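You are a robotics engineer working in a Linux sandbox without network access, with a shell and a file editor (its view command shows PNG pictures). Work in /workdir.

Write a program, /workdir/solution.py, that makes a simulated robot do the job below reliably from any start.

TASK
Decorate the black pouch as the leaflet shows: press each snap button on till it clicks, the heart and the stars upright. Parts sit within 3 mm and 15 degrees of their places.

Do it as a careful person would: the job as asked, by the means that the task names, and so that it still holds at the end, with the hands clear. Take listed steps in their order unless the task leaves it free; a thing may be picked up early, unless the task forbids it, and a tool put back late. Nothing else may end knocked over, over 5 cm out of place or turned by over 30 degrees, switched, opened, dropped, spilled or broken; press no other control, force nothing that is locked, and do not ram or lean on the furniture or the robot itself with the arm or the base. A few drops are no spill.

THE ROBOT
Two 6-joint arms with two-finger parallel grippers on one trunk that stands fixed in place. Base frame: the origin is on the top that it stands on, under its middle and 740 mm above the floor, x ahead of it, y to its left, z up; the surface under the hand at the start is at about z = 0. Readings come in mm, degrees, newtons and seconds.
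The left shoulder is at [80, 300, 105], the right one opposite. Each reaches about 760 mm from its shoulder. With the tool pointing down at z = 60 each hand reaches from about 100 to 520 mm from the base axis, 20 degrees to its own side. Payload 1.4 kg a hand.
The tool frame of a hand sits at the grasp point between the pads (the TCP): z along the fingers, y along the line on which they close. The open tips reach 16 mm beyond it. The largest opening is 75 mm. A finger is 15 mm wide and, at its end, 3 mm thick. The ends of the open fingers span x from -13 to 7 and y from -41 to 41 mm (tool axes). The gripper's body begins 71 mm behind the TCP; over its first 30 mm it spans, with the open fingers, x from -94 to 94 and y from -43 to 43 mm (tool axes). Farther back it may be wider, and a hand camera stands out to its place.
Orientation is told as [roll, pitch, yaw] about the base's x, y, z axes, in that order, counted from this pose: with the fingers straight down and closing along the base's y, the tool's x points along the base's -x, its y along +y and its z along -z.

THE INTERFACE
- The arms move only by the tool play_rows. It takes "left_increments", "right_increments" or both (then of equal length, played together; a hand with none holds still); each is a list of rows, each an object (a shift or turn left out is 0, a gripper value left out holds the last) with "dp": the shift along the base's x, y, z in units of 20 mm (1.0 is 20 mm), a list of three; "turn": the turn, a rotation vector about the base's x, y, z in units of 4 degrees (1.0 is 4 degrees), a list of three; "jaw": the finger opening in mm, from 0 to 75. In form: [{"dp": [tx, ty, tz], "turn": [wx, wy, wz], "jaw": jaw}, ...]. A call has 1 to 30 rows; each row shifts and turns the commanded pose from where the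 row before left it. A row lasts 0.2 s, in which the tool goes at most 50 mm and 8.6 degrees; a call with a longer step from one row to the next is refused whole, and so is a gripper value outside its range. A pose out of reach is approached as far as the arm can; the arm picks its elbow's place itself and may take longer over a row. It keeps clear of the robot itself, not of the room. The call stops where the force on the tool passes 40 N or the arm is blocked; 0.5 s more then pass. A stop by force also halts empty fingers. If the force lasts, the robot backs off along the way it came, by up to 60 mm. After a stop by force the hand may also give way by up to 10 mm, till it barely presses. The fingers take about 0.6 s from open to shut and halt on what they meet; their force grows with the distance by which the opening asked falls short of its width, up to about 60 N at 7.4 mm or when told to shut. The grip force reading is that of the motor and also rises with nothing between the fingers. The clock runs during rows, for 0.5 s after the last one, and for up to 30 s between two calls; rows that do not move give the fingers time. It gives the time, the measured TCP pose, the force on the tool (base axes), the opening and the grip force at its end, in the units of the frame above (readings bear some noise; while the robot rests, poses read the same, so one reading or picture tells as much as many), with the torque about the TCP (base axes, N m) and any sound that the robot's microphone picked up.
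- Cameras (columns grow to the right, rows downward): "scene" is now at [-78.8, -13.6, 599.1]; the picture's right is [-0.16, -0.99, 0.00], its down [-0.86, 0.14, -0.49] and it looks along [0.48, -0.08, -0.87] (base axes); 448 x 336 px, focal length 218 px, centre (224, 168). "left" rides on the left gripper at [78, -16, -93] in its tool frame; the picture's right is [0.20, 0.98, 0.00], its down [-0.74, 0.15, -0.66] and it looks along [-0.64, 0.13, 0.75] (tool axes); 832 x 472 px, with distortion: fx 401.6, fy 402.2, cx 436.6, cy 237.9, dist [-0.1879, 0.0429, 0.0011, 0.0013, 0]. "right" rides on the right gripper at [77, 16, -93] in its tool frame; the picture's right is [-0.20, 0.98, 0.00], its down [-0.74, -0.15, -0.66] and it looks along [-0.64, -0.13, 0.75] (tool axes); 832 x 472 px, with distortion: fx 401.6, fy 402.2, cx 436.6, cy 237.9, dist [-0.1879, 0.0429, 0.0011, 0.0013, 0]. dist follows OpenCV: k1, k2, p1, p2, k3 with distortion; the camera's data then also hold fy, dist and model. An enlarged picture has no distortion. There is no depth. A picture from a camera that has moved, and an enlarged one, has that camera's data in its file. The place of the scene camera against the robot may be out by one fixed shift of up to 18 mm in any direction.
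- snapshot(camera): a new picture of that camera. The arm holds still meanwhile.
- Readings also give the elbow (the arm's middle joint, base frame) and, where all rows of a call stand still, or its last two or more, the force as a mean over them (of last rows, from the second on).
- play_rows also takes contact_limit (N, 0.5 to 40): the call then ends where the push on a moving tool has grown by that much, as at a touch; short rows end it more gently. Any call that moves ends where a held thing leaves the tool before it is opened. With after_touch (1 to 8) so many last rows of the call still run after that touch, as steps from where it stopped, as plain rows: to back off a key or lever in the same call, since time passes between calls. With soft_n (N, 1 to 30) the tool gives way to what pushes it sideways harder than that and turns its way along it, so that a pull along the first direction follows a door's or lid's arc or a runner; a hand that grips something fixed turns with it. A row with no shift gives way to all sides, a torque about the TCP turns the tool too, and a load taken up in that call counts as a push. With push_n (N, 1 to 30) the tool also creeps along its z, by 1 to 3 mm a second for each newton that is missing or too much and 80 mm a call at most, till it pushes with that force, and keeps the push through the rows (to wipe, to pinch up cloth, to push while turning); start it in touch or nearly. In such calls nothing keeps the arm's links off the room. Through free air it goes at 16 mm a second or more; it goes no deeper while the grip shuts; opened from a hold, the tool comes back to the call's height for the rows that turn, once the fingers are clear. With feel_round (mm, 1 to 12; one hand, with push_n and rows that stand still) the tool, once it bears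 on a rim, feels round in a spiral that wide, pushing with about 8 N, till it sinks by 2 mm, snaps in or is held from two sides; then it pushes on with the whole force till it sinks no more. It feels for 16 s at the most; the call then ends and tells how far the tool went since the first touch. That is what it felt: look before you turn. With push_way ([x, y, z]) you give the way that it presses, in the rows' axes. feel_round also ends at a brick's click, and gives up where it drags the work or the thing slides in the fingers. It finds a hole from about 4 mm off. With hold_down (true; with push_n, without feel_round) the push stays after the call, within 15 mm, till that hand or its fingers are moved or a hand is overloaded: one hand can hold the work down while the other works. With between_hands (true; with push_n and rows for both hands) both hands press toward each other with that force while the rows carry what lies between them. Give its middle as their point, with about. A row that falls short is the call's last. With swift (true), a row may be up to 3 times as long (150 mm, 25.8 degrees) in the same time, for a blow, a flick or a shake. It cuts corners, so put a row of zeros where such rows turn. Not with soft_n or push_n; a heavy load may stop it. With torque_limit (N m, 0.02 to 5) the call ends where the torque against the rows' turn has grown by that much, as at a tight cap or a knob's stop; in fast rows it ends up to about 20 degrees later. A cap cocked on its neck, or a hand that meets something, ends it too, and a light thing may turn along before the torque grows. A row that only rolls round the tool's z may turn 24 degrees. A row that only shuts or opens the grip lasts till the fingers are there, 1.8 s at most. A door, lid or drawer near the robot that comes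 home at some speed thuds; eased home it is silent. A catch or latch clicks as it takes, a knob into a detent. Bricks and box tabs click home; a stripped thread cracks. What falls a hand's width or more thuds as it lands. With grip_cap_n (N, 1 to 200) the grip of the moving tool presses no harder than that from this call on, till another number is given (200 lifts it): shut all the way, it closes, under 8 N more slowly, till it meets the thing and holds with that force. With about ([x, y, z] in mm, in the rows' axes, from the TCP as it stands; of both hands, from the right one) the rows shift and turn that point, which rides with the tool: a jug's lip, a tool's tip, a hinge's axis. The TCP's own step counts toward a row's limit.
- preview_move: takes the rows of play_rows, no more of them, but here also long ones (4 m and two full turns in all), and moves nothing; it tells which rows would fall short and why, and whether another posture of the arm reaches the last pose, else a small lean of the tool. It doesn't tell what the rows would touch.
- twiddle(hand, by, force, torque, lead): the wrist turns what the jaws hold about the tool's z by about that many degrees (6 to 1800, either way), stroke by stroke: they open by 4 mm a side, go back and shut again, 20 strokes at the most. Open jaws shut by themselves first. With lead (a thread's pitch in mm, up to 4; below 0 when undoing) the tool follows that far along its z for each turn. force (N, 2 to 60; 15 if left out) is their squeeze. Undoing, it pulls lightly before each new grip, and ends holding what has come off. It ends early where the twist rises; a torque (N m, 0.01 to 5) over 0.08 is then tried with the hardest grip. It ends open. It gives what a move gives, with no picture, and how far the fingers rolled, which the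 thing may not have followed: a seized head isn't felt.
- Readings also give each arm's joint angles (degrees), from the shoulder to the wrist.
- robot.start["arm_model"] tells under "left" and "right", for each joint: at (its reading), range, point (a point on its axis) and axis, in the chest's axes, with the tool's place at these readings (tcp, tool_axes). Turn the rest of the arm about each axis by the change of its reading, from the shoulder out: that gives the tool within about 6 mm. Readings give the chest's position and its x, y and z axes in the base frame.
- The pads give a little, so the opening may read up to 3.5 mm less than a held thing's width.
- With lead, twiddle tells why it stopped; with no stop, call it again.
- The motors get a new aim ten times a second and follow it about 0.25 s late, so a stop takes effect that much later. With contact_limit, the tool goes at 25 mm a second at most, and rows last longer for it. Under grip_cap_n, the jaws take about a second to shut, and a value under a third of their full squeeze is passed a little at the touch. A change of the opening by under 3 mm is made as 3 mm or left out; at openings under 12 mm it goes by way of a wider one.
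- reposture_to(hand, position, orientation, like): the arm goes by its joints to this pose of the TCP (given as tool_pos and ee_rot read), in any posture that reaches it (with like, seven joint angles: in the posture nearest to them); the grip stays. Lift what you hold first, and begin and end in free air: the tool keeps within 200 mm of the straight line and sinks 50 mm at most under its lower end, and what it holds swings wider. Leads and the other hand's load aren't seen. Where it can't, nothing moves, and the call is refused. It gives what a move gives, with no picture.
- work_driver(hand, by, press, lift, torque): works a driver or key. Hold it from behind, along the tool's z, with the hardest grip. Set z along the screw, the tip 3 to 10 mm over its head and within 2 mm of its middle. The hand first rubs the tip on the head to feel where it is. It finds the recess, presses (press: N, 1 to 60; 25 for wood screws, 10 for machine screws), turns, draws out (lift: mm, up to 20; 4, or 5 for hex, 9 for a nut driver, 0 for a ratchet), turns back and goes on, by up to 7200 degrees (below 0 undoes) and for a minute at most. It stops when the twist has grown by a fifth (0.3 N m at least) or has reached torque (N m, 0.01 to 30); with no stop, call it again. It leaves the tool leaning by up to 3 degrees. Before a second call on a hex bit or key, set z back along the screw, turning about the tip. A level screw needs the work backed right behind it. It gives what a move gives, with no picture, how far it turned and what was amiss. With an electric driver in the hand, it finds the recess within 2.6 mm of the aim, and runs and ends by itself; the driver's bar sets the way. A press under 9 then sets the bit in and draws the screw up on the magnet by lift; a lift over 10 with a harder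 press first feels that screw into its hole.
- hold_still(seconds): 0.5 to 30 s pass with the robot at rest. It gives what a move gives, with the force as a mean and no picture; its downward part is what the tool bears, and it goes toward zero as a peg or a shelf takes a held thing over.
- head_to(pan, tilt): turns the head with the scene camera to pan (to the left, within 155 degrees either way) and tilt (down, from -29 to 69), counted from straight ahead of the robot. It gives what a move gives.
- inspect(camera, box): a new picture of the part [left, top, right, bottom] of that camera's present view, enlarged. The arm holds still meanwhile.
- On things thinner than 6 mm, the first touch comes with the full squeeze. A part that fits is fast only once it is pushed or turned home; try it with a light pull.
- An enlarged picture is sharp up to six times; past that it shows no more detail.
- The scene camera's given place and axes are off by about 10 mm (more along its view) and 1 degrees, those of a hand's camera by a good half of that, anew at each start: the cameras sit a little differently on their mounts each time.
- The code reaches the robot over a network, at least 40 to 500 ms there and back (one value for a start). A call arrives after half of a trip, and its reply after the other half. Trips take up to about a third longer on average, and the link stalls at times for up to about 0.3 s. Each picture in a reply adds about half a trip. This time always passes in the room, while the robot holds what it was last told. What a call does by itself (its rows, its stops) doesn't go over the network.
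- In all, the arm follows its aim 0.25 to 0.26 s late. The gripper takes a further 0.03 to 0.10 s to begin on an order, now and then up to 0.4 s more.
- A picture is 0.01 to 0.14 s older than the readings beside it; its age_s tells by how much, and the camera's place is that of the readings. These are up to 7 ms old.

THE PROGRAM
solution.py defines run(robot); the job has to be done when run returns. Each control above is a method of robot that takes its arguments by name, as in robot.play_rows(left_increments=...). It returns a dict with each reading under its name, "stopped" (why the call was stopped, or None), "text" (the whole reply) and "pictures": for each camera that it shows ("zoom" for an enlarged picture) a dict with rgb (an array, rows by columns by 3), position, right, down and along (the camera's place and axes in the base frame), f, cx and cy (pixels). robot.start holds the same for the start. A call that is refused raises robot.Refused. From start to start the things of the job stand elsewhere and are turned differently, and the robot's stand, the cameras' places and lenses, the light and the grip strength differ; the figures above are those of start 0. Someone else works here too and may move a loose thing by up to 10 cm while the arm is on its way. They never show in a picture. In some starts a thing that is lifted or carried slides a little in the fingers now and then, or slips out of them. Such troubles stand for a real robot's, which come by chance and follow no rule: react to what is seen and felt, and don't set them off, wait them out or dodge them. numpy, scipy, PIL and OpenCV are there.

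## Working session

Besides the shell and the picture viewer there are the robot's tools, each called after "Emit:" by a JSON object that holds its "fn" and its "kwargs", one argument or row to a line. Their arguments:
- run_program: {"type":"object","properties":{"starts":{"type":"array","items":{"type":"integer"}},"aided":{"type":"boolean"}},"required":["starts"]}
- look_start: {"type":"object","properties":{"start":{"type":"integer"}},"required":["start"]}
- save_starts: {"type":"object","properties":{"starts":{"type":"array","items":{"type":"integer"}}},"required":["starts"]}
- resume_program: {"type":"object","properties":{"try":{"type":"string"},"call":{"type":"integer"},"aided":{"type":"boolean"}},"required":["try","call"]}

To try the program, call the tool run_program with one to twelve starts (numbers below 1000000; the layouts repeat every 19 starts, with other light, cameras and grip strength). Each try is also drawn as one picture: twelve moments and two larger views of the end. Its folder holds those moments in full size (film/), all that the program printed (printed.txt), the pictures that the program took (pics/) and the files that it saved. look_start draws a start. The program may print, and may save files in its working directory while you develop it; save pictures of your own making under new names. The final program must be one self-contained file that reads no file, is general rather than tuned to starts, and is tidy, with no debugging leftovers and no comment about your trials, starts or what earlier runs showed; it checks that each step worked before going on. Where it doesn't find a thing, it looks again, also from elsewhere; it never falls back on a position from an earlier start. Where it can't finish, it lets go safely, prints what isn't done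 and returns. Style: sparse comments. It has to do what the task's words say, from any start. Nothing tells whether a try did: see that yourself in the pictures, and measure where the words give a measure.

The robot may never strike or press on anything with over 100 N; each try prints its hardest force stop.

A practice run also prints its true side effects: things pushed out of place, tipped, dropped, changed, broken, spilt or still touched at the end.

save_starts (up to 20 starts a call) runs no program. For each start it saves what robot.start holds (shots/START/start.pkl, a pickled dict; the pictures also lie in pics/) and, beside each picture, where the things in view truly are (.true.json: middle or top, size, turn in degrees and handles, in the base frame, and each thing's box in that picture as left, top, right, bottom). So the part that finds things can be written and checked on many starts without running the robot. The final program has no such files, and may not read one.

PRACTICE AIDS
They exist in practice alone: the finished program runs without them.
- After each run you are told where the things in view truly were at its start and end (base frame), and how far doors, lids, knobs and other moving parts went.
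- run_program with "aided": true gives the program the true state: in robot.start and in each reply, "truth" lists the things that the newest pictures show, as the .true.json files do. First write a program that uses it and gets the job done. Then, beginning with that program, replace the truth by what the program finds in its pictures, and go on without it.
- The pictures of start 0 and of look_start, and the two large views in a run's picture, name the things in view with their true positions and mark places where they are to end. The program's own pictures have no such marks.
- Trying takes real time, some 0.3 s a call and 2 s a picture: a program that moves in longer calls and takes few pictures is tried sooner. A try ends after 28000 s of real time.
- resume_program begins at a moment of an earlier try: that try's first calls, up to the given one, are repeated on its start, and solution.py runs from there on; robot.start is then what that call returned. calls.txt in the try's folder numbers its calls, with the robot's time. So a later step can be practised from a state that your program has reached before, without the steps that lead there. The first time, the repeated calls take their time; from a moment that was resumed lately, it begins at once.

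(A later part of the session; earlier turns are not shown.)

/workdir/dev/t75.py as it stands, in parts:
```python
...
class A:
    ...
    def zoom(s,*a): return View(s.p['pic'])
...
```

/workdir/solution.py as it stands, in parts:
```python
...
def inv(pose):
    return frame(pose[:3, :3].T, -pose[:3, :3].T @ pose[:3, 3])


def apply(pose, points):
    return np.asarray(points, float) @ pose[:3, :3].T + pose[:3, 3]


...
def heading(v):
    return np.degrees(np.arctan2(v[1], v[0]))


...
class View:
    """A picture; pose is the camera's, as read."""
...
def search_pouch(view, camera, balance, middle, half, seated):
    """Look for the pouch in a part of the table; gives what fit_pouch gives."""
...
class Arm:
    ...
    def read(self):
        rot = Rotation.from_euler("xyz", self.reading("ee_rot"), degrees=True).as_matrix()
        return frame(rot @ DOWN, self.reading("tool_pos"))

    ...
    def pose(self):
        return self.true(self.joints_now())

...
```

Emit:
{"fn": "run_program", "kwargs": {
  "starts": [100,101,102,103,104,105,106,107,108,109,110,111]
}}

```text
start 100: the program ran to its end; ended at 598 s after 379 calls; force stops 0; side effects: none; picture: runs/041_start100/film.png
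truly, at the start (base frame, mm): leather pouch middle [305.0, -40.0, 7.0], turned -90.0 degrees; round snap button middle [411.0, -58.0, 8.0], turned 132.0 degrees; round snap button middle [210.0, 279.0, 8.0], turned 152.0 degrees; round snap button middle [81.0, 111.0, 8.0], turned 132.0 degrees; round snap button middle [416.0, -150.0, 8.0], turned 22.0 degrees; heart snap button middle [423.0, -228.0, 7.0], turned 61.0 degrees; star snap button middle [83.0, -134.0, 6.0], turned 127.0 degrees; button board middle [295.0, -260.0, 6.0], turned -90.0 degrees; button board middle [295.0, 180.0, 6.0], turned -90.0 degrees; leaflet middle [567.0, -14.0, 133.0], turned -90.0 degrees
truly, at the end (base frame, mm): leather pouch middle [307.0, -40.0, 7.0], turned -90.0 degrees; round snap button middle [343.0, -73.0, 23.0], turned 2.0 degrees; star snap button middle [273.0, -11.0, 21.0], turned -18.0 degrees; round snap button middle [293.0, 35.0, 23.0], turned 61.0 degrees; round snap button middle [292.0, -115.0, 23.0], turned -48.0 degrees; round snap button middle [343.0, -7.0, 23.0], turned -172.0 degrees; round snap button middle [323.0, 20.0, 23.0], turned -67.0 degrees; round snap button middle [322.0, -100.0, 23.0], turned 99.0 degrees; heart snap button middle [309.0, -40.0, 22.0], turned -90.0 degrees; star snap button middle [273.0, -69.0, 21.0], turned -160.0 degrees; round snap button middle [350.0, -40.0, 23.0], turned -91.0 degrees; button board middle [295.0, -260.0, 6.0], turned -90.0 degrees; spare snap button middle [318.0, -260.0, 17.0], turned -90.0 degrees
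All ten buttons snapped in.

start 101: the program ran to its end; ended at 677 s after 401 calls; force stops 0; side effects: none; picture: runs/041_start101/film.png
truly, at the start (base frame, mm): leather pouch middle [346.0, 88.0, 7.0], turned -95.0 degrees; round snap button middle [149.0, 209.0, 8.0], turned -162.0 degrees; star snap button middle [387.0, 399.0, 6.0], turned 74.0 degrees; round snap button middle [401.0, 307.0, 8.0], turned 105.0 degrees; round snap button middle [170.0, -71.0, 8.0], turned -4.0 degrees; round snap button middle [122.0, -18.0, 8.0], turned 62.0 degrees; heart snap button middle [463.0, -141.0, 7.0], turned 111.0 degrees; star snap button middle [201.0, 183.0, 6.0], turned 153.0 degrees; round snap button middle [216.0, -116.0, 8.0], turned -45.0 degrees; spare snap button middle [318.0, 374.0, 17.0], turned -90.0 degrees; button board middle [295.0, 330.0, 6.0], turned -90.0 degrees; leaflet middle [557.0, 131.0, 133.0], turned -95.0 degrees; spare snap button middle [318.0, -110.0, 17.0], turned -90.0 degrees; button board middle [295.0, -110.0, 6.0], turned -90.0 degrees; suede tassel middle [649.0, -310.0, 305.0], turned -91.0 degrees; suede tassel middle [649.0, -220.0, 305.0], turned -96.0 degrees
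truly, at the end (base frame, mm): leather pouch middle [349.0, 88.0, 7.0], turned -96.0 degrees; round snap button middle [381.0, 51.0, 23.0], turned 100.0 degrees; star snap button middle [310.0, 64.0, 21.0], turned 49.0 degrees; round snap button middle [341.0, 164.0, 23.0], turned 104.0 degrees; round snap button middle [327.0, 14.0, 23.0], turned -136.0 degrees; round snap button middle [387.0, 117.0, 23.0], turned 62.0 degrees; round snap button middle [369.0, 146.0, 23.0], turned 42.0 degrees; round snap button middle [358.0, 27.0, 23.0], turned 144.0 degrees; heart snap button middle [350.0, 88.0, 22.0], turned -95.0 degrees; star snap button middle [315.0, 120.0, 21.0], turned 48.0 degrees; round snap button middle [391.0, 84.0, 23.0], turned -32.0 degrees; scrap tray middle [215.0, -615.0, 11.0], turned -90.0 degrees; button board middle [295.0, 330.0, 6.0], turned -90.0 degrees
All ten buttons snapped in.

start 102: the program ran to its end; ended at 1059 s after 581 calls; force stops 0; side effects: none; picture: runs/041_start102/film.png
truly, at the start (base frame, mm): leather pouch middle [305.0, 160.0, 7.0], turned -90.0 degrees; round snap button middle [376.0, 304.0, 8.0], turned 40.0 degrees; round snap button middle [407.0, 109.0, 8.0], turned 107.0 degrees; round snap button middle [444.0, 242.0, 8.0], turned -115.0 degrees; round snap button middle [407.0, -103.0, 8.0], turned 111.0 degrees; heart snap button middle [473.0, -142.0, 7.0], turned 113.0 degrees; star snap button middle [182.0, 109.0, 6.0], turned -131.0 degrees; round snap button middle [375.0, -190.0, 8.0], turned 114.0 degrees; button board middle [287.0, 381.0, 6.0], turned -86.0 degrees; leaflet middle [587.0, 115.0, 133.0], turned -90.0 degrees; button board middle [295.0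, -60.0, 6.0], turned -90.0 degrees; suede tassel middle [649.0, -260.0, 305.0], turned -91.0 degrees; suede tassel middle [649.0, -350.0, 305.0], turned -86.0 degrees; suede tassel middle [649.0, -170.0, 305.0], turned -96.0 degrees; scrap tray middle [215.0, -565.0, 11.0], turned -90.0 degrees
truly, at the end (base frame, mm): leather pouch middle [305.0, 160.0, 7.0], turned -91.0 degrees; round snap button middle [341.0, 127.0, 23.0], turned 20.0 degrees; star snap button middle [271.0, 190.0, 21.0], turned -20.0 degrees; round snap button middle [291.0, 235.0, 23.0], turned -121.0 degrees; round snap button middle [290.0, 85.0, 23.0], turned -83.0 degrees; round snap button middle [341.0, 193.0, 23.0], turned -130.0 degrees; round snap button middle [321.0, 220.0, 23.0], turned -44.0 degrees; round snap button middle [320.0, 100.0, 23.0], turned -155.0 degrees; heart snap button middle [307.0, 160.0, 22.0], turned -90.0 degrees; star snap button middle [271.0, 132.0, 21.0], turned -92.0 degrees; round snap button middle [348.0, 160.0, 23.0], turned 113.0 degrees; scrap tray middle [215.0, -565.0, 11.0], turned -90.0 degrees
All ten buttons snapped in.

start 103: the program ran to its end; ended at 854 s after 452 calls; force stops 0; side effects: none; picture: runs/041_start103/film.png
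truly, at the start (base frame, mm): leather pouch middle [305.0, 60.0, 7.0], turned -90.0 degrees; round snap button middle [324.0, 442.0, 8.0], turned 111.0 degrees; star snap button middle [402.0, -81.0, 6.0], turned -61.0 degrees; round snap button middle [400.0, 219.0, 8.0], turned -68.0 degrees; round snap button middle [62.0, 163.0, 8.0], turned -108.0 degrees; round snap button middle [183.0, -15.0, 8.0], turned -113.0 degrees; round snap button middle [388.0, -224.0, 8.0], turned -64.0 degrees; round snap button middle [150.0, 132.0, 8.0], turned 85.0 degrees; heart snap button middle [135.0, -10.0, 7.0], turned -166.0 degrees; star snap button middle [402.0, 57.0, 6.0], turned -72.0 degrees; round snap button middle [228.0, -129.0, 8.0], turned -170.0 degrees; spare snap button middle [318.0, 324.0, 17.0], turned -90.0 degrees; button board middle [295.0, 280.0, 6.0], turned -90.0 degrees; leaflet middle [547.0, 192.0, 133.0], turned -89.0 degrees; spare snap button middle [318.0, -160.0, 17.0], turned -90.0 degrees; button board middle [295.0, -160.0, 6.0], turned -90.0 degrees
truly, at the end (base frame, mm): leather pouch middle [303.0, 90.0, 7.0], turned -90.0 degrees; round snap button middle [338.0, 56.0, 23.0], turned 39.0 degrees; star snap button middle [269.0, 118.0, 21.0], turned -90.0 degrees; round snap button middle [288.0, 14.0, 23.0], turned 179.0 degrees; round snap button middle [339.0, 122.0, 23.0], turned -76.0 degrees; round snap button middle [318.0, 30.0, 23.0], turned 158.0 degrees; heart snap button middle [305.0, 89.0, 22.0], turned -90.0 degrees; star snap button middle [268.0, 63.0, 21.0], turned -18.0 degrees; round snap button middle [346.0, 89.0, 23.0], turned -25.0 degrees; scrap tray middle [215.0, -665.0, 11.0], turned -90.0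 degrees
All ten buttons snapped in.

start 104: the program ran to its end; ended at 658 s after 408 calls; force stops 0; side effects: none; picture: runs/041_start104/film.png
truly, at the start (base frame, mm): leather pouch middle [305.0, 60.0, 7.0], turned -90.0 degrees; star snap button middle [396.0, 228.0, 6.0], turned -25.0 degrees; round snap button middle [139.0, 136.0, 8.0], turned 41.0 degrees; round snap button middle [69.0, 148.0, 8.0], turned 43.0 degrees; round snap button middle [398.0, 183.0, 8.0], turned -7.0 degrees; round snap button middle [422.0, -60.0, 8.0], turned -22.0 degrees; round snap button middle [352.0, -261.0, 8.0], turned 120.0 degrees; heart snap button middle [183.0, -126.0, 7.0], turned 14.0 degrees; star snap button middle [397.0, -126.0, 6.0], turned 57.0 degrees; spare snap button middle [318.0, 324.0, 17.0], turned -90.0 degrees; button board middle [295.0, 280.0, 6.0], turned -90.0 degrees; button board middle [295.0, -160.0, 6.0], turned -90.0 degrees; leaflet middle [572.0, 129.0, 133.0], turned -88.0 degrees; suede tassel middle [649.0, -270.0, 305.0], turned -96.0 degrees; suede tassel middle [649.0, -360.0, 305.0], turned -91.0 degrees; suede tassel middle [649.0, -450.0, 305.0], turned -86.0 degrees
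truly, at the end (base frame, mm): leather pouch middle [295.0, 30.0, 7.0], turned -90.0 degrees; round snap button middle [331.0, -3.0, 23.0], turned -165.0 degrees; star snap button middle [261.0, 3.0, 21.0], turned -16.0 degrees; round snap button middle [280.0, 105.0, 23.0], turned 77.0 degrees; round snap button middle [281.0, -46.0, 23.0], turned -48.0 degrees; round snap button middle [330.0, 63.0, 23.0], turned 11.0 degrees; round snap button middle [310.0, 90.0, 23.0], turned -3.0 degrees; round snap button middle [311.0, -30.0, 23.0], turned 84.0 degrees; heart snap button middle [297.0, 30.0, 22.0], turned -90.0 degrees; star snap button middle [259.0, 58.0, 21.0], turned 56.0 degrees; round snap button middle [338.0, 30.0, 23.0], turned 66.0 degrees; scrap tray middle [215.0, -665.0, 11.0], turned -90.0 degrees
All ten buttons snapped in.

start 105: the program ran to its end; ended at 713 s after 404 calls; force stops 0; side effects: none; picture: runs/041_start105/film.png
truly, at the start (base frame, mm): leather pouch middle [328.0, -41.0, 7.0], turned 180.0 degrees; star snap button middle [166.0, -20.0, 6.0], turned -131.0 degrees; round snap button middle [334.0, 292.0, 8.0], turned -145.0 degrees; round snap button middle [403.0, 112.0, 8.0], turned -152.0 degrees; round snap button middle [424.0, 223.0, 8.0], turned -19.0 degrees; round snap button middle [154.0, 54.0, 8.0], turned -154.0 degrees; round snap button middle [398.0, -325.0, 8.0], turned -41.0 degrees; heart snap button middle [369.0, -144.0, 7.0], turned -123.0 degrees; star snap button middle [275.0, -148.0, 6.0], turned -8.0 degrees; round snap button middle [149.0, -191.0, 8.0], turned 165.0 degrees; spare snap button middle [318.0, 224.0, 17.0], turned -90.0 degrees; button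 board middle [295.0, -260.0, 6.0], turned -90.0 degrees; button board middle [295.0, 180.0, 6.0], turned -90.0 degrees; leaflet middle [563.0, 31.0, 133.0], turned -92.0 degrees; suede tassel middle [649.0, -550.0, 305.0], turned -86.0 degrees
truly, at the end (base frame, mm): leather pouch middle [330.0, -40.0, 7.0], turned 179.0 degrees; round snap button middle [296.0, -75.0, 23.0], turned 3.0 degrees; star snap button middle [302.0, -6.0, 21.0], turned 179.0 degrees; round snap button middle [405.0, -27.0, 23.0], turned 125.0 degrees; round snap button middle [255.0, -24.0, 23.0], turned -171.0 degrees; round snap button middle [362.0, -76.0, 23.0], turned -56.0 degrees; round snap button middle [389.0, -56.0, 23.0], turned -135.0 degrees; round snap button middle [270.0, -54.0, 23.0], turned 67.0 degrees; heart snap button middle [330.0, -42.0, 22.0], turned 180.0 degrees; star snap button middle [357.0, -6.0, 21.0], turned 106.0 degrees; round snap button middle [329.0, -83.0, 23.0], turned -125.0 degrees; button board middle [295.0, -260.0, 6.0], turned -90.0 degrees; button board middle [295.0, 180.0, 6.0], turned -90.0 degrees
All ten buttons snapped in.

start 106: the program ran to its end; ended at 603 s after 362 calls; force stops 0; side effects: none; picture: runs/041_start106/film.png
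truly, at the start (base frame, mm): leather pouch middle [365.0, 142.0, 7.0], turned -85.0 degrees; round snap button middle [456.0, 358.0, 8.0], turned -160.0 degrees; round snap button middle [265.0, 520.0, 8.0], turned 111.0 degrees; round snap button middle [215.0, 116.0, 8.0], turned -129.0 degrees; round snap button middle [177.0, -21.0, 8.0], turned 105.0 degrees; heart snap button middle [138.0, 98.0, 7.0], turned -162.0 degrees; star snap button middle [392.0, -11.0, 6.0], turned 105.0 degrees; round snap button middle [62.0, -79.0, 8.0], turned 87.0 degrees; spare snap button middle [318.0, 424.0, 17.0], turned -90.0 degrees; spare snap button middle [318.0, -60.0, 17.0], turned -90.0 degrees; button board middle [295.0, -60.0, 6.0], turned -90.0 degrees; button board middle [295.0, 380.0, 6.0], turned -90.0 degrees; suede tassel middle [649.0, -260.0, 305.0], turned -91.0 degrees; suede tassel middle [649.0, -170.0, 305.0], turned -96.0 degrees; scrap tray middle [215.0, -565.0, 11.0], turned -90.0 degrees; leaflet middle [573.0, 103.0, 133.0], turned -93.0 degrees
truly, at the end (base frame, mm): leather pouch middle [364.0, 141.0, 7.0], turned -85.0 degrees; round snap button middle [403.0, 112.0, 23.0], turned 150.0 degrees; star snap button middle [332.0, 112.0, 21.0], turned -13.0 degrees; round snap button middle [343.0, 215.0, 23.0], turned -21.0 degrees; round snap button middle [357.0, 65.0, 23.0], turned 46.0 degrees; round snap button middle [397.0, 178.0, 23.0], turned 57.0 degrees; round snap button middle [374.0, 202.0, 23.0], turned -68.0 degrees; round snap button middle [385.0, 83.0, 23.0], turned 147.0 degrees; heart snap button middle [366.0, 142.0, 22.0], turned -84.0 degrees; star snap button middle [326.0, 165.0, 21.0], turned 133.0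 degrees; round snap button middle [407.0, 145.0, 23.0], turned 37.0 degrees; scrap tray middle [215.0, -565.0, 11.0], turned -90.0 degrees
All ten buttons snapped in.

start 107: the program ran to its end; ended at 599 s after 408 calls; force stops 0; side effects: none; picture: runs/041_start107/film.png
truly, at the start (base frame, mm): leather pouch middle [255.0, 60.0, 7.0], turned -90.0 degrees; round snap button middle [152.0, 271.0, 8.0], turned 70.0 degrees; star snap button middle [343.0, 380.0, 6.0], turned 136.0 degrees; round snap button middle [345.0, 446.0, 8.0], turned 143.0 degrees; round snap button middle [461.0, -195.0, 8.0], turned -84.0 degrees; round snap button middle [96.0, 90.0, 8.0], turned 151.0 degrees; heart snap button middle [228.0, -270.0, 7.0], turned -175.0 degrees; star snap button middle [45.0, -78.0, 6.0], turned -18.0 degrees; round snap button middle [100.0, -14.0, 8.0], turned -10.0 degrees; leaflet middle [505.0, 180.0, 133.0], turned -98.0 degrees; button board middle [245.0, 280.0, 6.0], turned -90.0 degrees; button board middle [245.0, -160.0, 6.0], turned -90.0 degrees; suede tassel middle [599.0, -270.0, 305.0], turned -96.0 degrees; suede tassel middle [599.0, -360.0, 305.0], turned -91.0 degrees; suede tassel middle [599.0, -450.0, 305.0], turned -86.0 degrees
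truly, at the end (base frame, mm): leather pouch middle [257.0, 57.0, 7.0], turned -89.0 degrees; round snap button middle [293.0, 25.0, 23.0], turned -76.0 degrees; star snap button middle [222.0, 86.0, 21.0], turned -19.0 degrees; round snap button middle [242.0, 132.0, 23.0], turned 172.0 degrees; round snap button middle [243.0, -18.0, 23.0], turned -71.0 degrees; round snap button middle [293.0, 91.0, 23.0], turned 72.0 degrees; round snap button middle [272.0, 117.0, 23.0], turned -100.0 degrees; round snap button middle [273.0, -2.0, 23.0], turned -174.0 degrees; heart snap button middle [259.0, 57.0, 22.0], turned -90.0 degrees; star snap button middle [221.0, 30.0, 21.0], turned 55.0 degrees; round snap button middle [300.0, 58.0, 23.0], turned -85.0 degrees; scrap tray middle [165.0, -665.0, 11.0], turned -90.0 degrees; button board middle [245.0, -160.0, 6.0], turned -90.0 degrees
All ten buttons snapped in.

start 108: the program ran to its end; ended at 609 s after 391 calls; force stops 0; side effects: none; picture: runs/041_start108/film.png
truly, at the start (base frame, mm): leather pouch middle [305.0, -240.0, 7.0], turned -90.0 degrees; round snap button middle [421.0, -166.0, 8.0], turned 160.0 degrees; star snap button middle [103.0, -93.0, 6.0], turned -54.0 degrees; round snap button middle [103.0, -146.0, 8.0], turned -155.0 degrees; round snap button middle [411.0, 35.0, 8.0], turned 119.0 degrees; round snap button middle [160.0, -262.0, 8.0], turned 140.0 degrees; round snap button middle [114.0, -445.0, 8.0], turned 58.0 degrees; round snap button middle [189.0, -150.0, 8.0], turned 149.0 degrees; heart snap button middle [386.0, -546.0, 7.0], turned 166.0 degrees; star snap button middle [170.0, -551.0, 6.0], turned -44.0 degrees; round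 snap button middle [415.0, -420.0, 8.0], turned 63.0 degrees; leaflet middle [562.0, -322.0, 133.0], turned -93.0 degrees; spare snap button middle [318.0, -460.0, 17.0], turned -90.0 degrees; button board middle [295.0, -460.0, 6.0], turned -90.0 degrees; spare snap button middle [318.0, 24.0, 17.0], turned -90.0 degrees; button board middle [295.0, -20.0, 6.0], turned -90.0 degrees
truly, at the end (base frame, mm): leather pouch middle [305.0, -241.0, 7.0], turned -90.0 degrees; round snap button middle [341.0, -273.0, 23.0], turned 81.0 degrees; star snap button middle [271.0, -213.0, 21.0], turned -89.0 degrees; round snap button middle [290.0, -165.0, 23.0], turned -172.0 degrees; round snap button middle [291.0, -316.0, 23.0], turned 83.0 degrees; round snap button middle [341.0, -208.0, 23.0], turned 141.0 degrees; round snap button middle [320.0, -181.0, 23.0], turned 148.0 degrees; round snap button middle [321.0, -300.0, 23.0], turned 114.0 degrees; heart snap button middle [307.0, -241.0, 22.0], turned -91.0 degrees; star snap button middle [269.0, -268.0, 21.0], turned 54.0 degrees; round snap button middle [348.0, -240.0, 23.0], turned 171.0 degrees; button board middle [295.0, -460.0, 6.0], turned -90.0 degrees
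All ten buttons snapped in.

start 109: the program ran to its end; ended at 526 s after 363 calls; force stops 0; side effects: none; picture: runs/041_start109/film.png
truly, at the start (base frame, mm): leather pouch middle [334.0, -248.0, 7.0], turned -69.0 degrees; round snap button middle [450.0, 2.0, 8.0], turned -28.0 degrees; star snap button middle [70.0, -116.0, 6.0], turned -144.0 degrees; round snap button middle [200.0, -189.0, 8.0], turned 71.0 degrees; round snap button middle [79.0, -28.0, 8.0], turned 4.0 degrees; round snap button middle [140.0, -110.0, 8.0], turned -19.0 degrees; round snap button middle [120.0, -458.0, 8.0], turned -142.0 degrees; round snap button middle [65.0, -443.0, 8.0], turned -150.0 degrees; star snap button middle [165.0, -251.0, 6.0], turned 114.0 degrees; round snap button middle [377.0, -414.0, 8.0], turned 99.0 degrees; leaflet middle [563.0, -250.0, 133.0], turned -93.0 degrees; spare snap button middle [318.0, -460.0, 17.0], turned -90.0 degrees; button board middle [295.0, -460.0, 6.0], turned -90.0 degrees; spare snap button middle [318.0, 24.0, 17.0], turned -90.0 degrees; button board middle [295.0, -20.0, 6.0], turned -90.0 degrees; suede tassel middle [649.0, -570.0, 305.0], turned -96.0 degrees
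truly, at the end (base frame, mm): leather pouch middle [350.0, -224.0, 7.0], turned -70.0 degrees; round snap button middle [395.0, -242.0, 23.0], turned -6.0 degrees; star snap button middle [326.0, -264.0, 21.0], turned 147.0 degrees; round snap button middle [310.0, -159.0, 23.0], turned 92.0 degrees; round snap button middle [362.0, -300.0, 23.0], turned -85.0 degrees; round snap button middle [372.0, -181.0, 23.0], turned -104.0 degrees; round snap button middle [343.0, -163.0, 23.0], turned -15.0 degrees; round snap button middle [385.0, -275.0, 23.0], turned 15.0 degrees; heart snap button middle [352.0, -223.0, 22.0], turned -69.0 degrees; star snap button middle [308.0, -211.0, 21.0], turned -144.0 degrees; round snap button middle [390.0, -209.0, 23.0], turned 138.0 degrees; button board middle [295.0, -460.0, 6.0], turned -90.0 degrees
All ten buttons snapped in.

start 110: the program ran to its end; ended at 652 s after 416 calls; force stops 0; side effects: none; picture: runs/041_start110/film.png
truly, at the start (base frame, mm): leather pouch middle [305.0, 60.0, 7.0], turned -90.0 degrees; star snap button middle [130.0, 240.0, 6.0], turned -80.0 degrees; round snap button middle [414.0, 299.0, 8.0], turned 101.0 degrees; round snap button middle [426.0, 384.0, 8.0], turned -101.0 degrees; round snap button middle [404.0, 182.0, 8.0], turned 82.0 degrees; round snap button middle [425.0, -125.0, 8.0], turned 162.0 degrees; round snap button middle [413.0, -24.0, 8.0], turned -132.0 degrees; heart snap button middle [164.0, -235.0, 7.0], turned -99.0 degrees; round snap button middle [78.0, -102.0, 8.0], turned 108.0 degrees; spare snap button middle [318.0, 324.0, 17.0], turned -90.0 degrees; button board middle [295.0, 280.0, 6.0], turned -90.0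 degrees; button board middle [295.0, -160.0, 6.0], turned -90.0 degrees; leaflet middle [566.0, 106.0, 133.0], turned -93.0 degrees; suede tassel middle [649.0, -270.0, 305.0], turned -96.0 degrees; suede tassel middle [649.0, -360.0, 305.0], turned -91.0 degrees; suede tassel middle [649.0, -450.0, 305.0], turned -86.0 degrees
truly, at the end (base frame, mm): leather pouch middle [304.0, 59.0, 7.0], turned -90.0 degrees; round snap button middle [339.0, 26.0, 23.0], turned -105.0 degrees; star snap button middle [268.0, 30.0, 21.0], turned 124.0 degrees; round snap button middle [289.0, 134.0, 23.0], turned 31.0 degrees; round snap button middle [289.0, -16.0, 23.0], turned -119.0 degrees; round snap button middle [340.0, 92.0, 23.0], turned 135.0 degrees; round snap button middle [319.0, 118.0, 23.0], turned 160.0 degrees; round snap button middle [319.0, -1.0, 23.0], turned 138.0 degrees; heart snap button middle [306.0, 59.0, 22.0], turned -92.0 degrees; star snap button middle [268.0, 88.0, 21.0], turned 54.0 degrees; round snap button middle [347.0, 59.0, 23.0], turned 89.0 degrees; scrap tray middle [215.0, -665.0, 11.0], turned -90.0 degrees; button board middle [295.0, 280.0, 6.0], turned -90.0 degrees; spare snap button middle [318.0, 324.0, 17.0], turned -90.0 degrees
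All ten buttons snapped in.

start 111: the program ran to its end; ended at 723 s after 460 calls; force stops 0; side effects: none; picture: runs/041_start111/film.png
truly, at the start (base frame, mm): leather pouch middle [305.0, -140.0, 7.0], turned -90.0 degrees; round snap button middle [149.0, 197.0, 8.0], turned 177.0 degrees; round snap button middle [76.0, 121.0, 8.0], turned -160.0 degrees; round snap button middle [377.0, 117.0, 8.0], turned 12.0 degrees; round snap button middle [125.0, 43.0, 8.0], turned 160.0 degrees; round snap button middle [427.0, -129.0, 8.0], turned 23.0 degrees; round snap button middle [383.0, -480.0, 8.0], turned 76.0 degrees; star snap button middle [431.0, 32.0, 6.0], turned -105.0 degrees; round snap button middle [367.0, -348.0, 8.0], turned 134.0 degrees; spare snap button middle [318.0, -360.0, 17.0], turned -90.0 degrees; button board middle [295.0, -360.0, 6.0], turned -90.0 degrees; spare snap button middle [318.0, 124.0, 17.0], turned -90.0 degrees; leaflet middle [570.0, -159.0, 133.0], turned -87.0 degrees; button board middle [295.0, 80.0, 6.0], turned -90.0 degrees
truly, at the end (base frame, mm): leather pouch middle [307.0, -138.0, 7.0], turned -91.0 degrees; round snap button middle [343.0, -172.0, 23.0], turned 54.0 degrees; star snap button middle [272.0, -111.0, 21.0], turned 125.0 degrees; round snap button middle [293.0, -63.0, 23.0], turned 95.0 degrees; round snap button middle [292.0, -213.0, 23.0], turned -24.0 degrees; round snap button middle [343.0, -106.0, 23.0], turned 54.0 degrees; round snap button middle [323.0, -79.0, 23.0], turned -86.0 degrees; round snap button middle [322.0, -198.0, 23.0], turned 130.0 degrees; heart snap button middle [309.0, -138.0, 22.0], turned -90.0 degrees; star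 snap button middle [272.0, -167.0, 21.0], turned -163.0 degrees; round snap button middle [350.0, -139.0, 23.0], turned 153.0 degrees; button board middle [295.0, -360.0, 6.0], turned -90.0 degrees
All ten buttons snapped in.
```

```bash
cd /workdir; ls runs/041_start103 runs/041_start103/film; ls runs/041_start103/pics | tail -8; ls runs/041_start103/pics | wc -l; head -c 1500 runs/041_start103/calls.txt; cat runs/041_start103/printed.txt; cat dev/mont.py
```

```text
runs/041_start103:
calls.txt
film
film.png
pics
printed.txt
solution.py

runs/041_start103/film:
00_0s.png
01_27s.png
02_70s.png
03_93s.png
04_136s.png
05_197s.png
06_274s.png
07_381s.png
08_534s.png
09_632s.png
10_741s.png
11_854s.png
488_left.json
488_left.png
490_zoom.json
490_zoom.png
500_left.json
500_left.png
501_zoom.json
501_zoom.png
272
1 2.6 s play_rows
2 5.4 s play_rows
3 7.0 s head_to
4 7.4 s snapshot
5 9.7 s head_to
6 10.2 s snapshot
7 16.1 s play_rows
8 21.5 s play_rows
9 23.9 s head_to
10 24.3 s inspect
11 26.7 s head_to
12 27.2 s inspect
13 29.5 s head_to
14 30.0 s inspect
15 37.8 s play_rows
16 40.0 s play_rows
17 40.4 s inspect
18 41.2 s snapshot
19 44.4 s play_rows
20 44.9 s snapshot
21 47.7 s play_rows
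22 48.2 s snapshot
23 51.8 s play_rows
24 52.2 s snapshot
25 55.7 s play_rows
26 56.2 s snapshot
27 57.0 s inspect
28 58.9 s play_rows
29 61.4 s play_rows
30 61.9 s inspect
31 64.5 s play_rows
32 66.8 s play_rows
33 69.2 s play_rows
34 69.6 s inspect
35 71.1 s play_rows
36 72.2 s play_rows
37 73.4 s play_rows
38 74.5 s play_rows
39 75.7 s play_rows
40 77.2 s play_rows
41 78.8 s play_rows
42 79.2 s inspect
43 81.7 s play_rows
44 85.7 s play_rows
45 87.8 s play_rows
46 90.0 s play_rows
47 90.5 s snapshot
48 91.3 s inspect
49 93.0 s play_rows
50 94.3 s play_rows
51 96.5 s play_rows
52 96.9 s snapshot
53 97.8 s inspect
54 100.2 s play_rows
55 102.4 s play_rows
56 105.0 s play_rows
57 107.9 s play_rows
58 109.3 s play_rows
59 110.8 s play_rows
60 112.2 s play_rows
61 112.7 s snapshot
62 113.7 s inspect
63 115.3 s play_rows
64 122.3 s play_rows
65 124.1 s play_rows
66 129.5 s play_rows
67 129.9 s inspect
68 130.7 s snapshot
69 135.9 s play_rows
70 136.3 s snapshot
71 139.2 s play_rows
72 139.7 s snapshot
73 143.3 s play_rows
74 143.7 s snapshot
75 147.2 s play_rows
76 147.7 s snapshot
77 148.5 s inspect
7All ten buttons snapped in.
import sys,glob
from PIL import Image, ImageDraw
def mont(files,out,cols=2,w=832):
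    ims=[Image.open(f).convert('RGB') for f in files]
    ims=[i.resize((w,int(i.height*w/i.width)),Image.LANCZOS) if i.width!=w else i for i in ims]
    h=max(i.height for i in ims)
    W=Image.new('RGB',(w*cols,h*((len(ims)+cols-1)//cols)))
    for k,(i,f) in enumerate(zip(ims,files)):
        ImageDraw.Draw(i).text((3,3),f.split('/')[-1][:-4],fill=(255,0,0))
        W.paste(i,(w*(k%cols),h*(k//cols)))
    W.save(out)
if __name__=='__main__':
    mont(sys.argv[4:],sys.argv[1],int(sys.argv[2]),int(sys.argv[3]))
```

View /workdir/runs/041_start103/film.png

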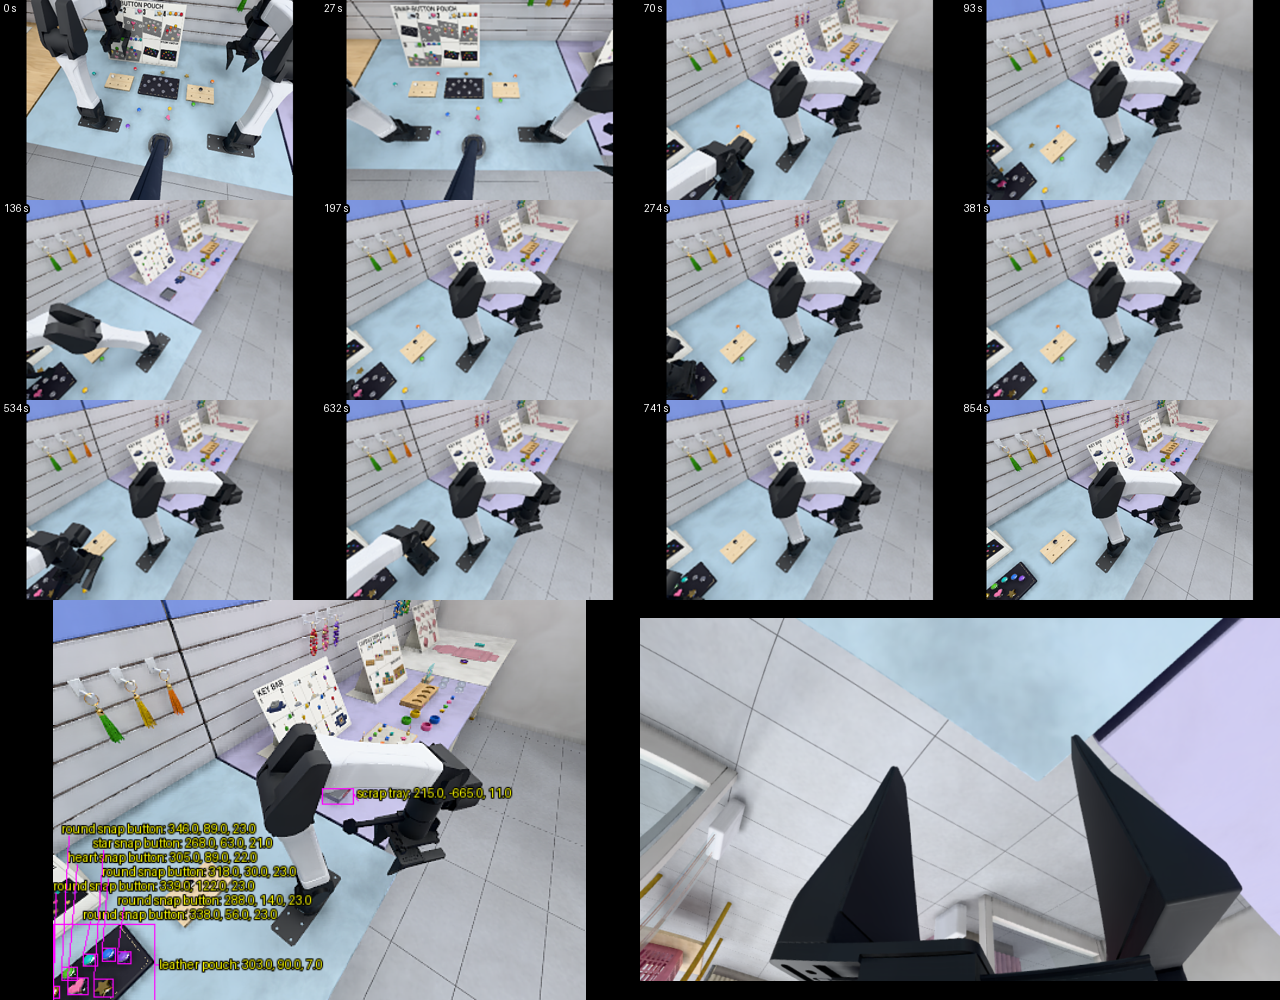

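```bash
cd /workdir; cat > dev/last.py <<'EOF'
"python dev/last.py RUNPREFIX -> /tmp/last.png: the pouch, rectified, from each run's last wide hand picture that shows it"
import sys,glob,json,re
import numpy as np, cv2
G={}; exec(open('solution.py').read(),G); globals().update(G)
def load(f):
    d=json.load(open(f[:-4]+'.json')); d['rgb']=cv2.imread(f)[...,::-1].copy(); return View(d)
ims=[]
for run in sorted(sum((glob.glob('runs/%s*'%p) for p in sys.argv[1:]),[])):
    fs=sorted((f for f in glob.glob(run+'/pics/*.png') if f.endswith(('left.png','right.png'))),key=lambda f:int(f.split('/')[-1].split('_')[0]))
    im=cv2.resize(cv2.imread(fs[-1]),(520,295),interpolation=cv2.INTER_AREA)
    cv2.putText(im,run[9:],(3,16),0,.6,(0,0,255),2); ims.append(im)
while len(ims)%3: ims.append(ims[0]*0)
cv2.imwrite('/tmp/last.png',np.vstack([np.hstack(ims[k:k+3]) for k in range(0,len(ims),3)]))
EOF
python dev/last.py 041
```

```text
(no output)
```

View /tmp/last.png

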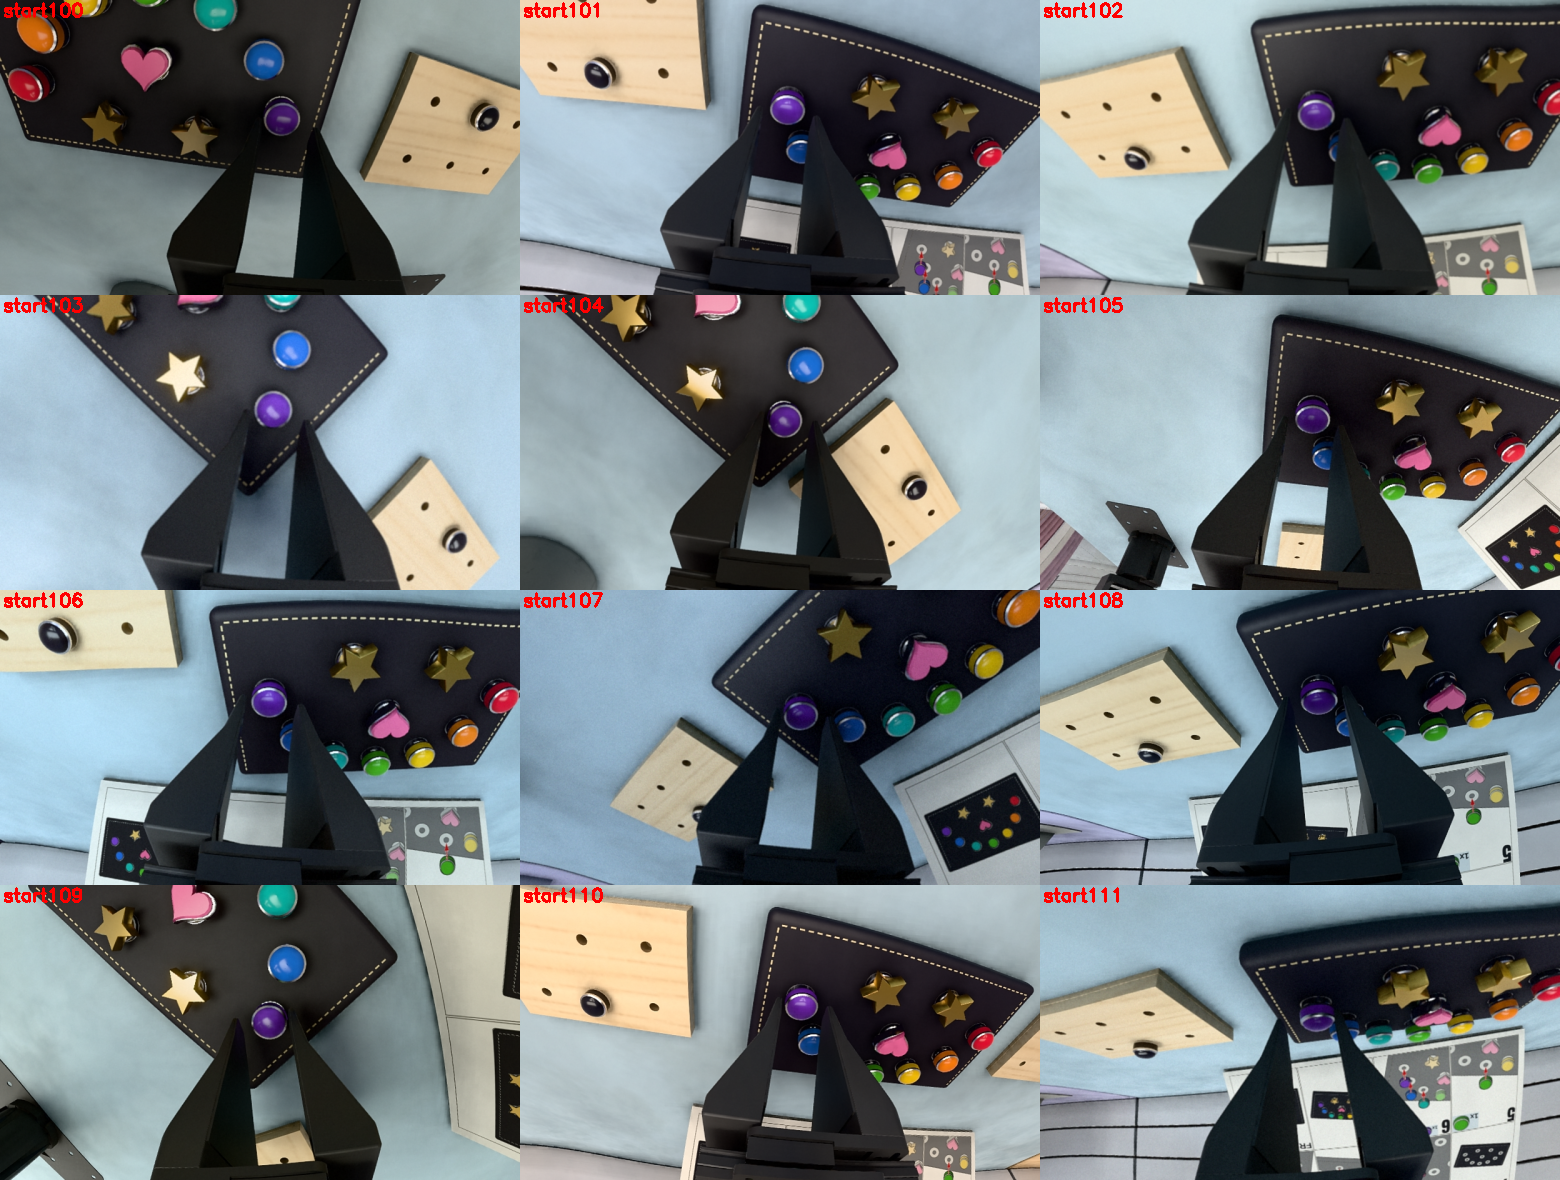

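```bash
cd /workdir; cat > dev/track.py <<'EOF'
"python dev/track.py RUN -> the pouch's place as read, at each wide hand picture that shows it"
import sys,glob,json,re
import numpy as np, cv2
G={}; exec(open('solution.py').read(),G); globals().update(G)
def load(f):
    d=json.load(open(f[:-4]+'.json')); d['rgb']=cv2.imread(f)[...,::-1].copy(); return View(d)
run=sys.argv[1]; mid=np.array([float(sys.argv[2]),float(sys.argv[3])]); N=int(sys.argv[4])
fs=sorted((f for f in glob.glob(run+'/pics/*.png') if f.endswith(('left.png','right.png'))),key=lambda f:int(f.split('/')[-1].split('_')[0]))
for f in fs[:N]:
    v=load(f)
    try: q,pose,sh=search_pouch(v,v.pose,np.ones(3),mid,210,{})
    except Exception as e: continue
    if q>3.5:
        P=v.pose@inv(pose); print(f.split('/')[-1],round(q,1),apply(P,(0,5,0)).round(),round(heading(P[:3,0])))
EOF
python dev/track.py runs/041_start103 305 60 16; echo; python dev/track.py runs/041_start104 305 60 16; echo; python dev/track.py runs/041_start109 334 -248 16; ls runs/041_start10{3,4,9}/film
```

```text
023_left.png 7.7 [317.  77.   8.] -91
026_left.png 10.6 [306.  75.   5.] -90
028_left.png 10.5 [305.  73.   6.] -90
031_left.png 9.0 [308.  75.   6.] -91
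033_left.png 4.4 [315. 106.  12.] -91
060_left.png 9.4 [301. 102.   4.] -91
066_left.png 10.3 [300. 101.   3.] -91
077_left.png 9.8 [301. 101.   2.] -91
089_right.png 8.6 [295. 104.   3.] -90
092_right.png 9.4 [295. 102.   4.] -90
094_right.png 11.0 [295. 107.   4.] -90
097_right.png 5.5 [298.  96.   1.] -90

024_left.png 10.7 [304.  57.  -5.] -93
027_left.png 10.4 [307.  58.  -6.] -92
029_left.png 10.5 [303.  55.  -7.] -92
039_right.png 8.4 [296.  51.   8.] -91
041_right.png 8.2 [304.  48.  10.] -92
044_right.png 11.8 [297.  52.   8.] -92
046_right.png 11.5 [291.  20.   6.] -91
073_right.png 4.2 [294.  13.   2.] -92
099_left.png 9.4 [299.  34.  -5.] -93
107_left.png 11.1 [300.  34.  -6.] -93
125_left.png 10.5 [301.  34.  -6.] -93

000_right.png 4.3 [ 343. -250.   -1.] -72
026_right.png 11.7 [ 342. -250.    1.] -72
028_right.png 11.0 [ 358. -220.    2.] -71
031_right.png 11.5 [ 356. -225.    1.] -71
046_left.png 11.4 [ 345. -227.    6.] -72
049_left.png 9.0 [ 345. -231.    7.] -72
052_left.png 9.6 [ 344. -224.    4.] -71
061_left.png 6.6 [ 324. -231.   -7.] -72
runs/041_start103/film:
00_0s.png
01_27s.png
02_70s.png
03_93s.png
04_136s.png
05_197s.png
06_274s.png
07_381s.png
08_534s.png
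09_632s.png
10_741s.png
11_854s.png

runs/041_start104/film:
00_0s.png
01_15s.png
02_57s.png
03_84s.png
04_108s.png
05_158s.png
06_203s.png
07_286s.png
08_355s.png
09_441s.png
10_608s.png
11_658s.png

runs/041_start109/film:
00_0s.png
01_14s.png
02_44s.png
03_68s.png
04_92s.png
05_128s.png
06_169s.png
07_212s.png
08_264s.png
09_332s.png
10_435s.png
11_526s.png
```

```bash
cd /workdir; for r in 103 104 109; do ls runs/041_start$r/pics/*[th].png | sort -t/ -k4 -n | tail -14 | sed -n '1p;5p;9p'; done > /tmp/l.txt; python dev/mont.py /tmp/m.png 3 520 $(cat /tmp/l.txt); python - <<'EOF'
import glob,cv2,numpy as np
fs=sorted(glob.glob('/workdir/runs/041_start102/pics/*zoom.png'),key=lambda f:int(f.split('/')[-1].split('_')[0]))
print(len(fs))
ims=[]
for f in fs:
    im=cv2.imread(f); h,w=im.shape[:2]; im=cv2.resize(im[:,(w-h)//2:(w+h)//2],(84,84),interpolation=cv2.INTER_AREA); cv2.putText(im,f.split('/')[-1][:3],(1,10),0,.35,(0,0,255),1); ims.append(im)
while len(ims)%16: ims.append(ims[0]*0)
cv2.imwrite('/tmp/z.png',np.vstack([np.hstack(ims[k:k+16]) for k in range(0,len(ims),16)]))
EOF
```

```text
114
```

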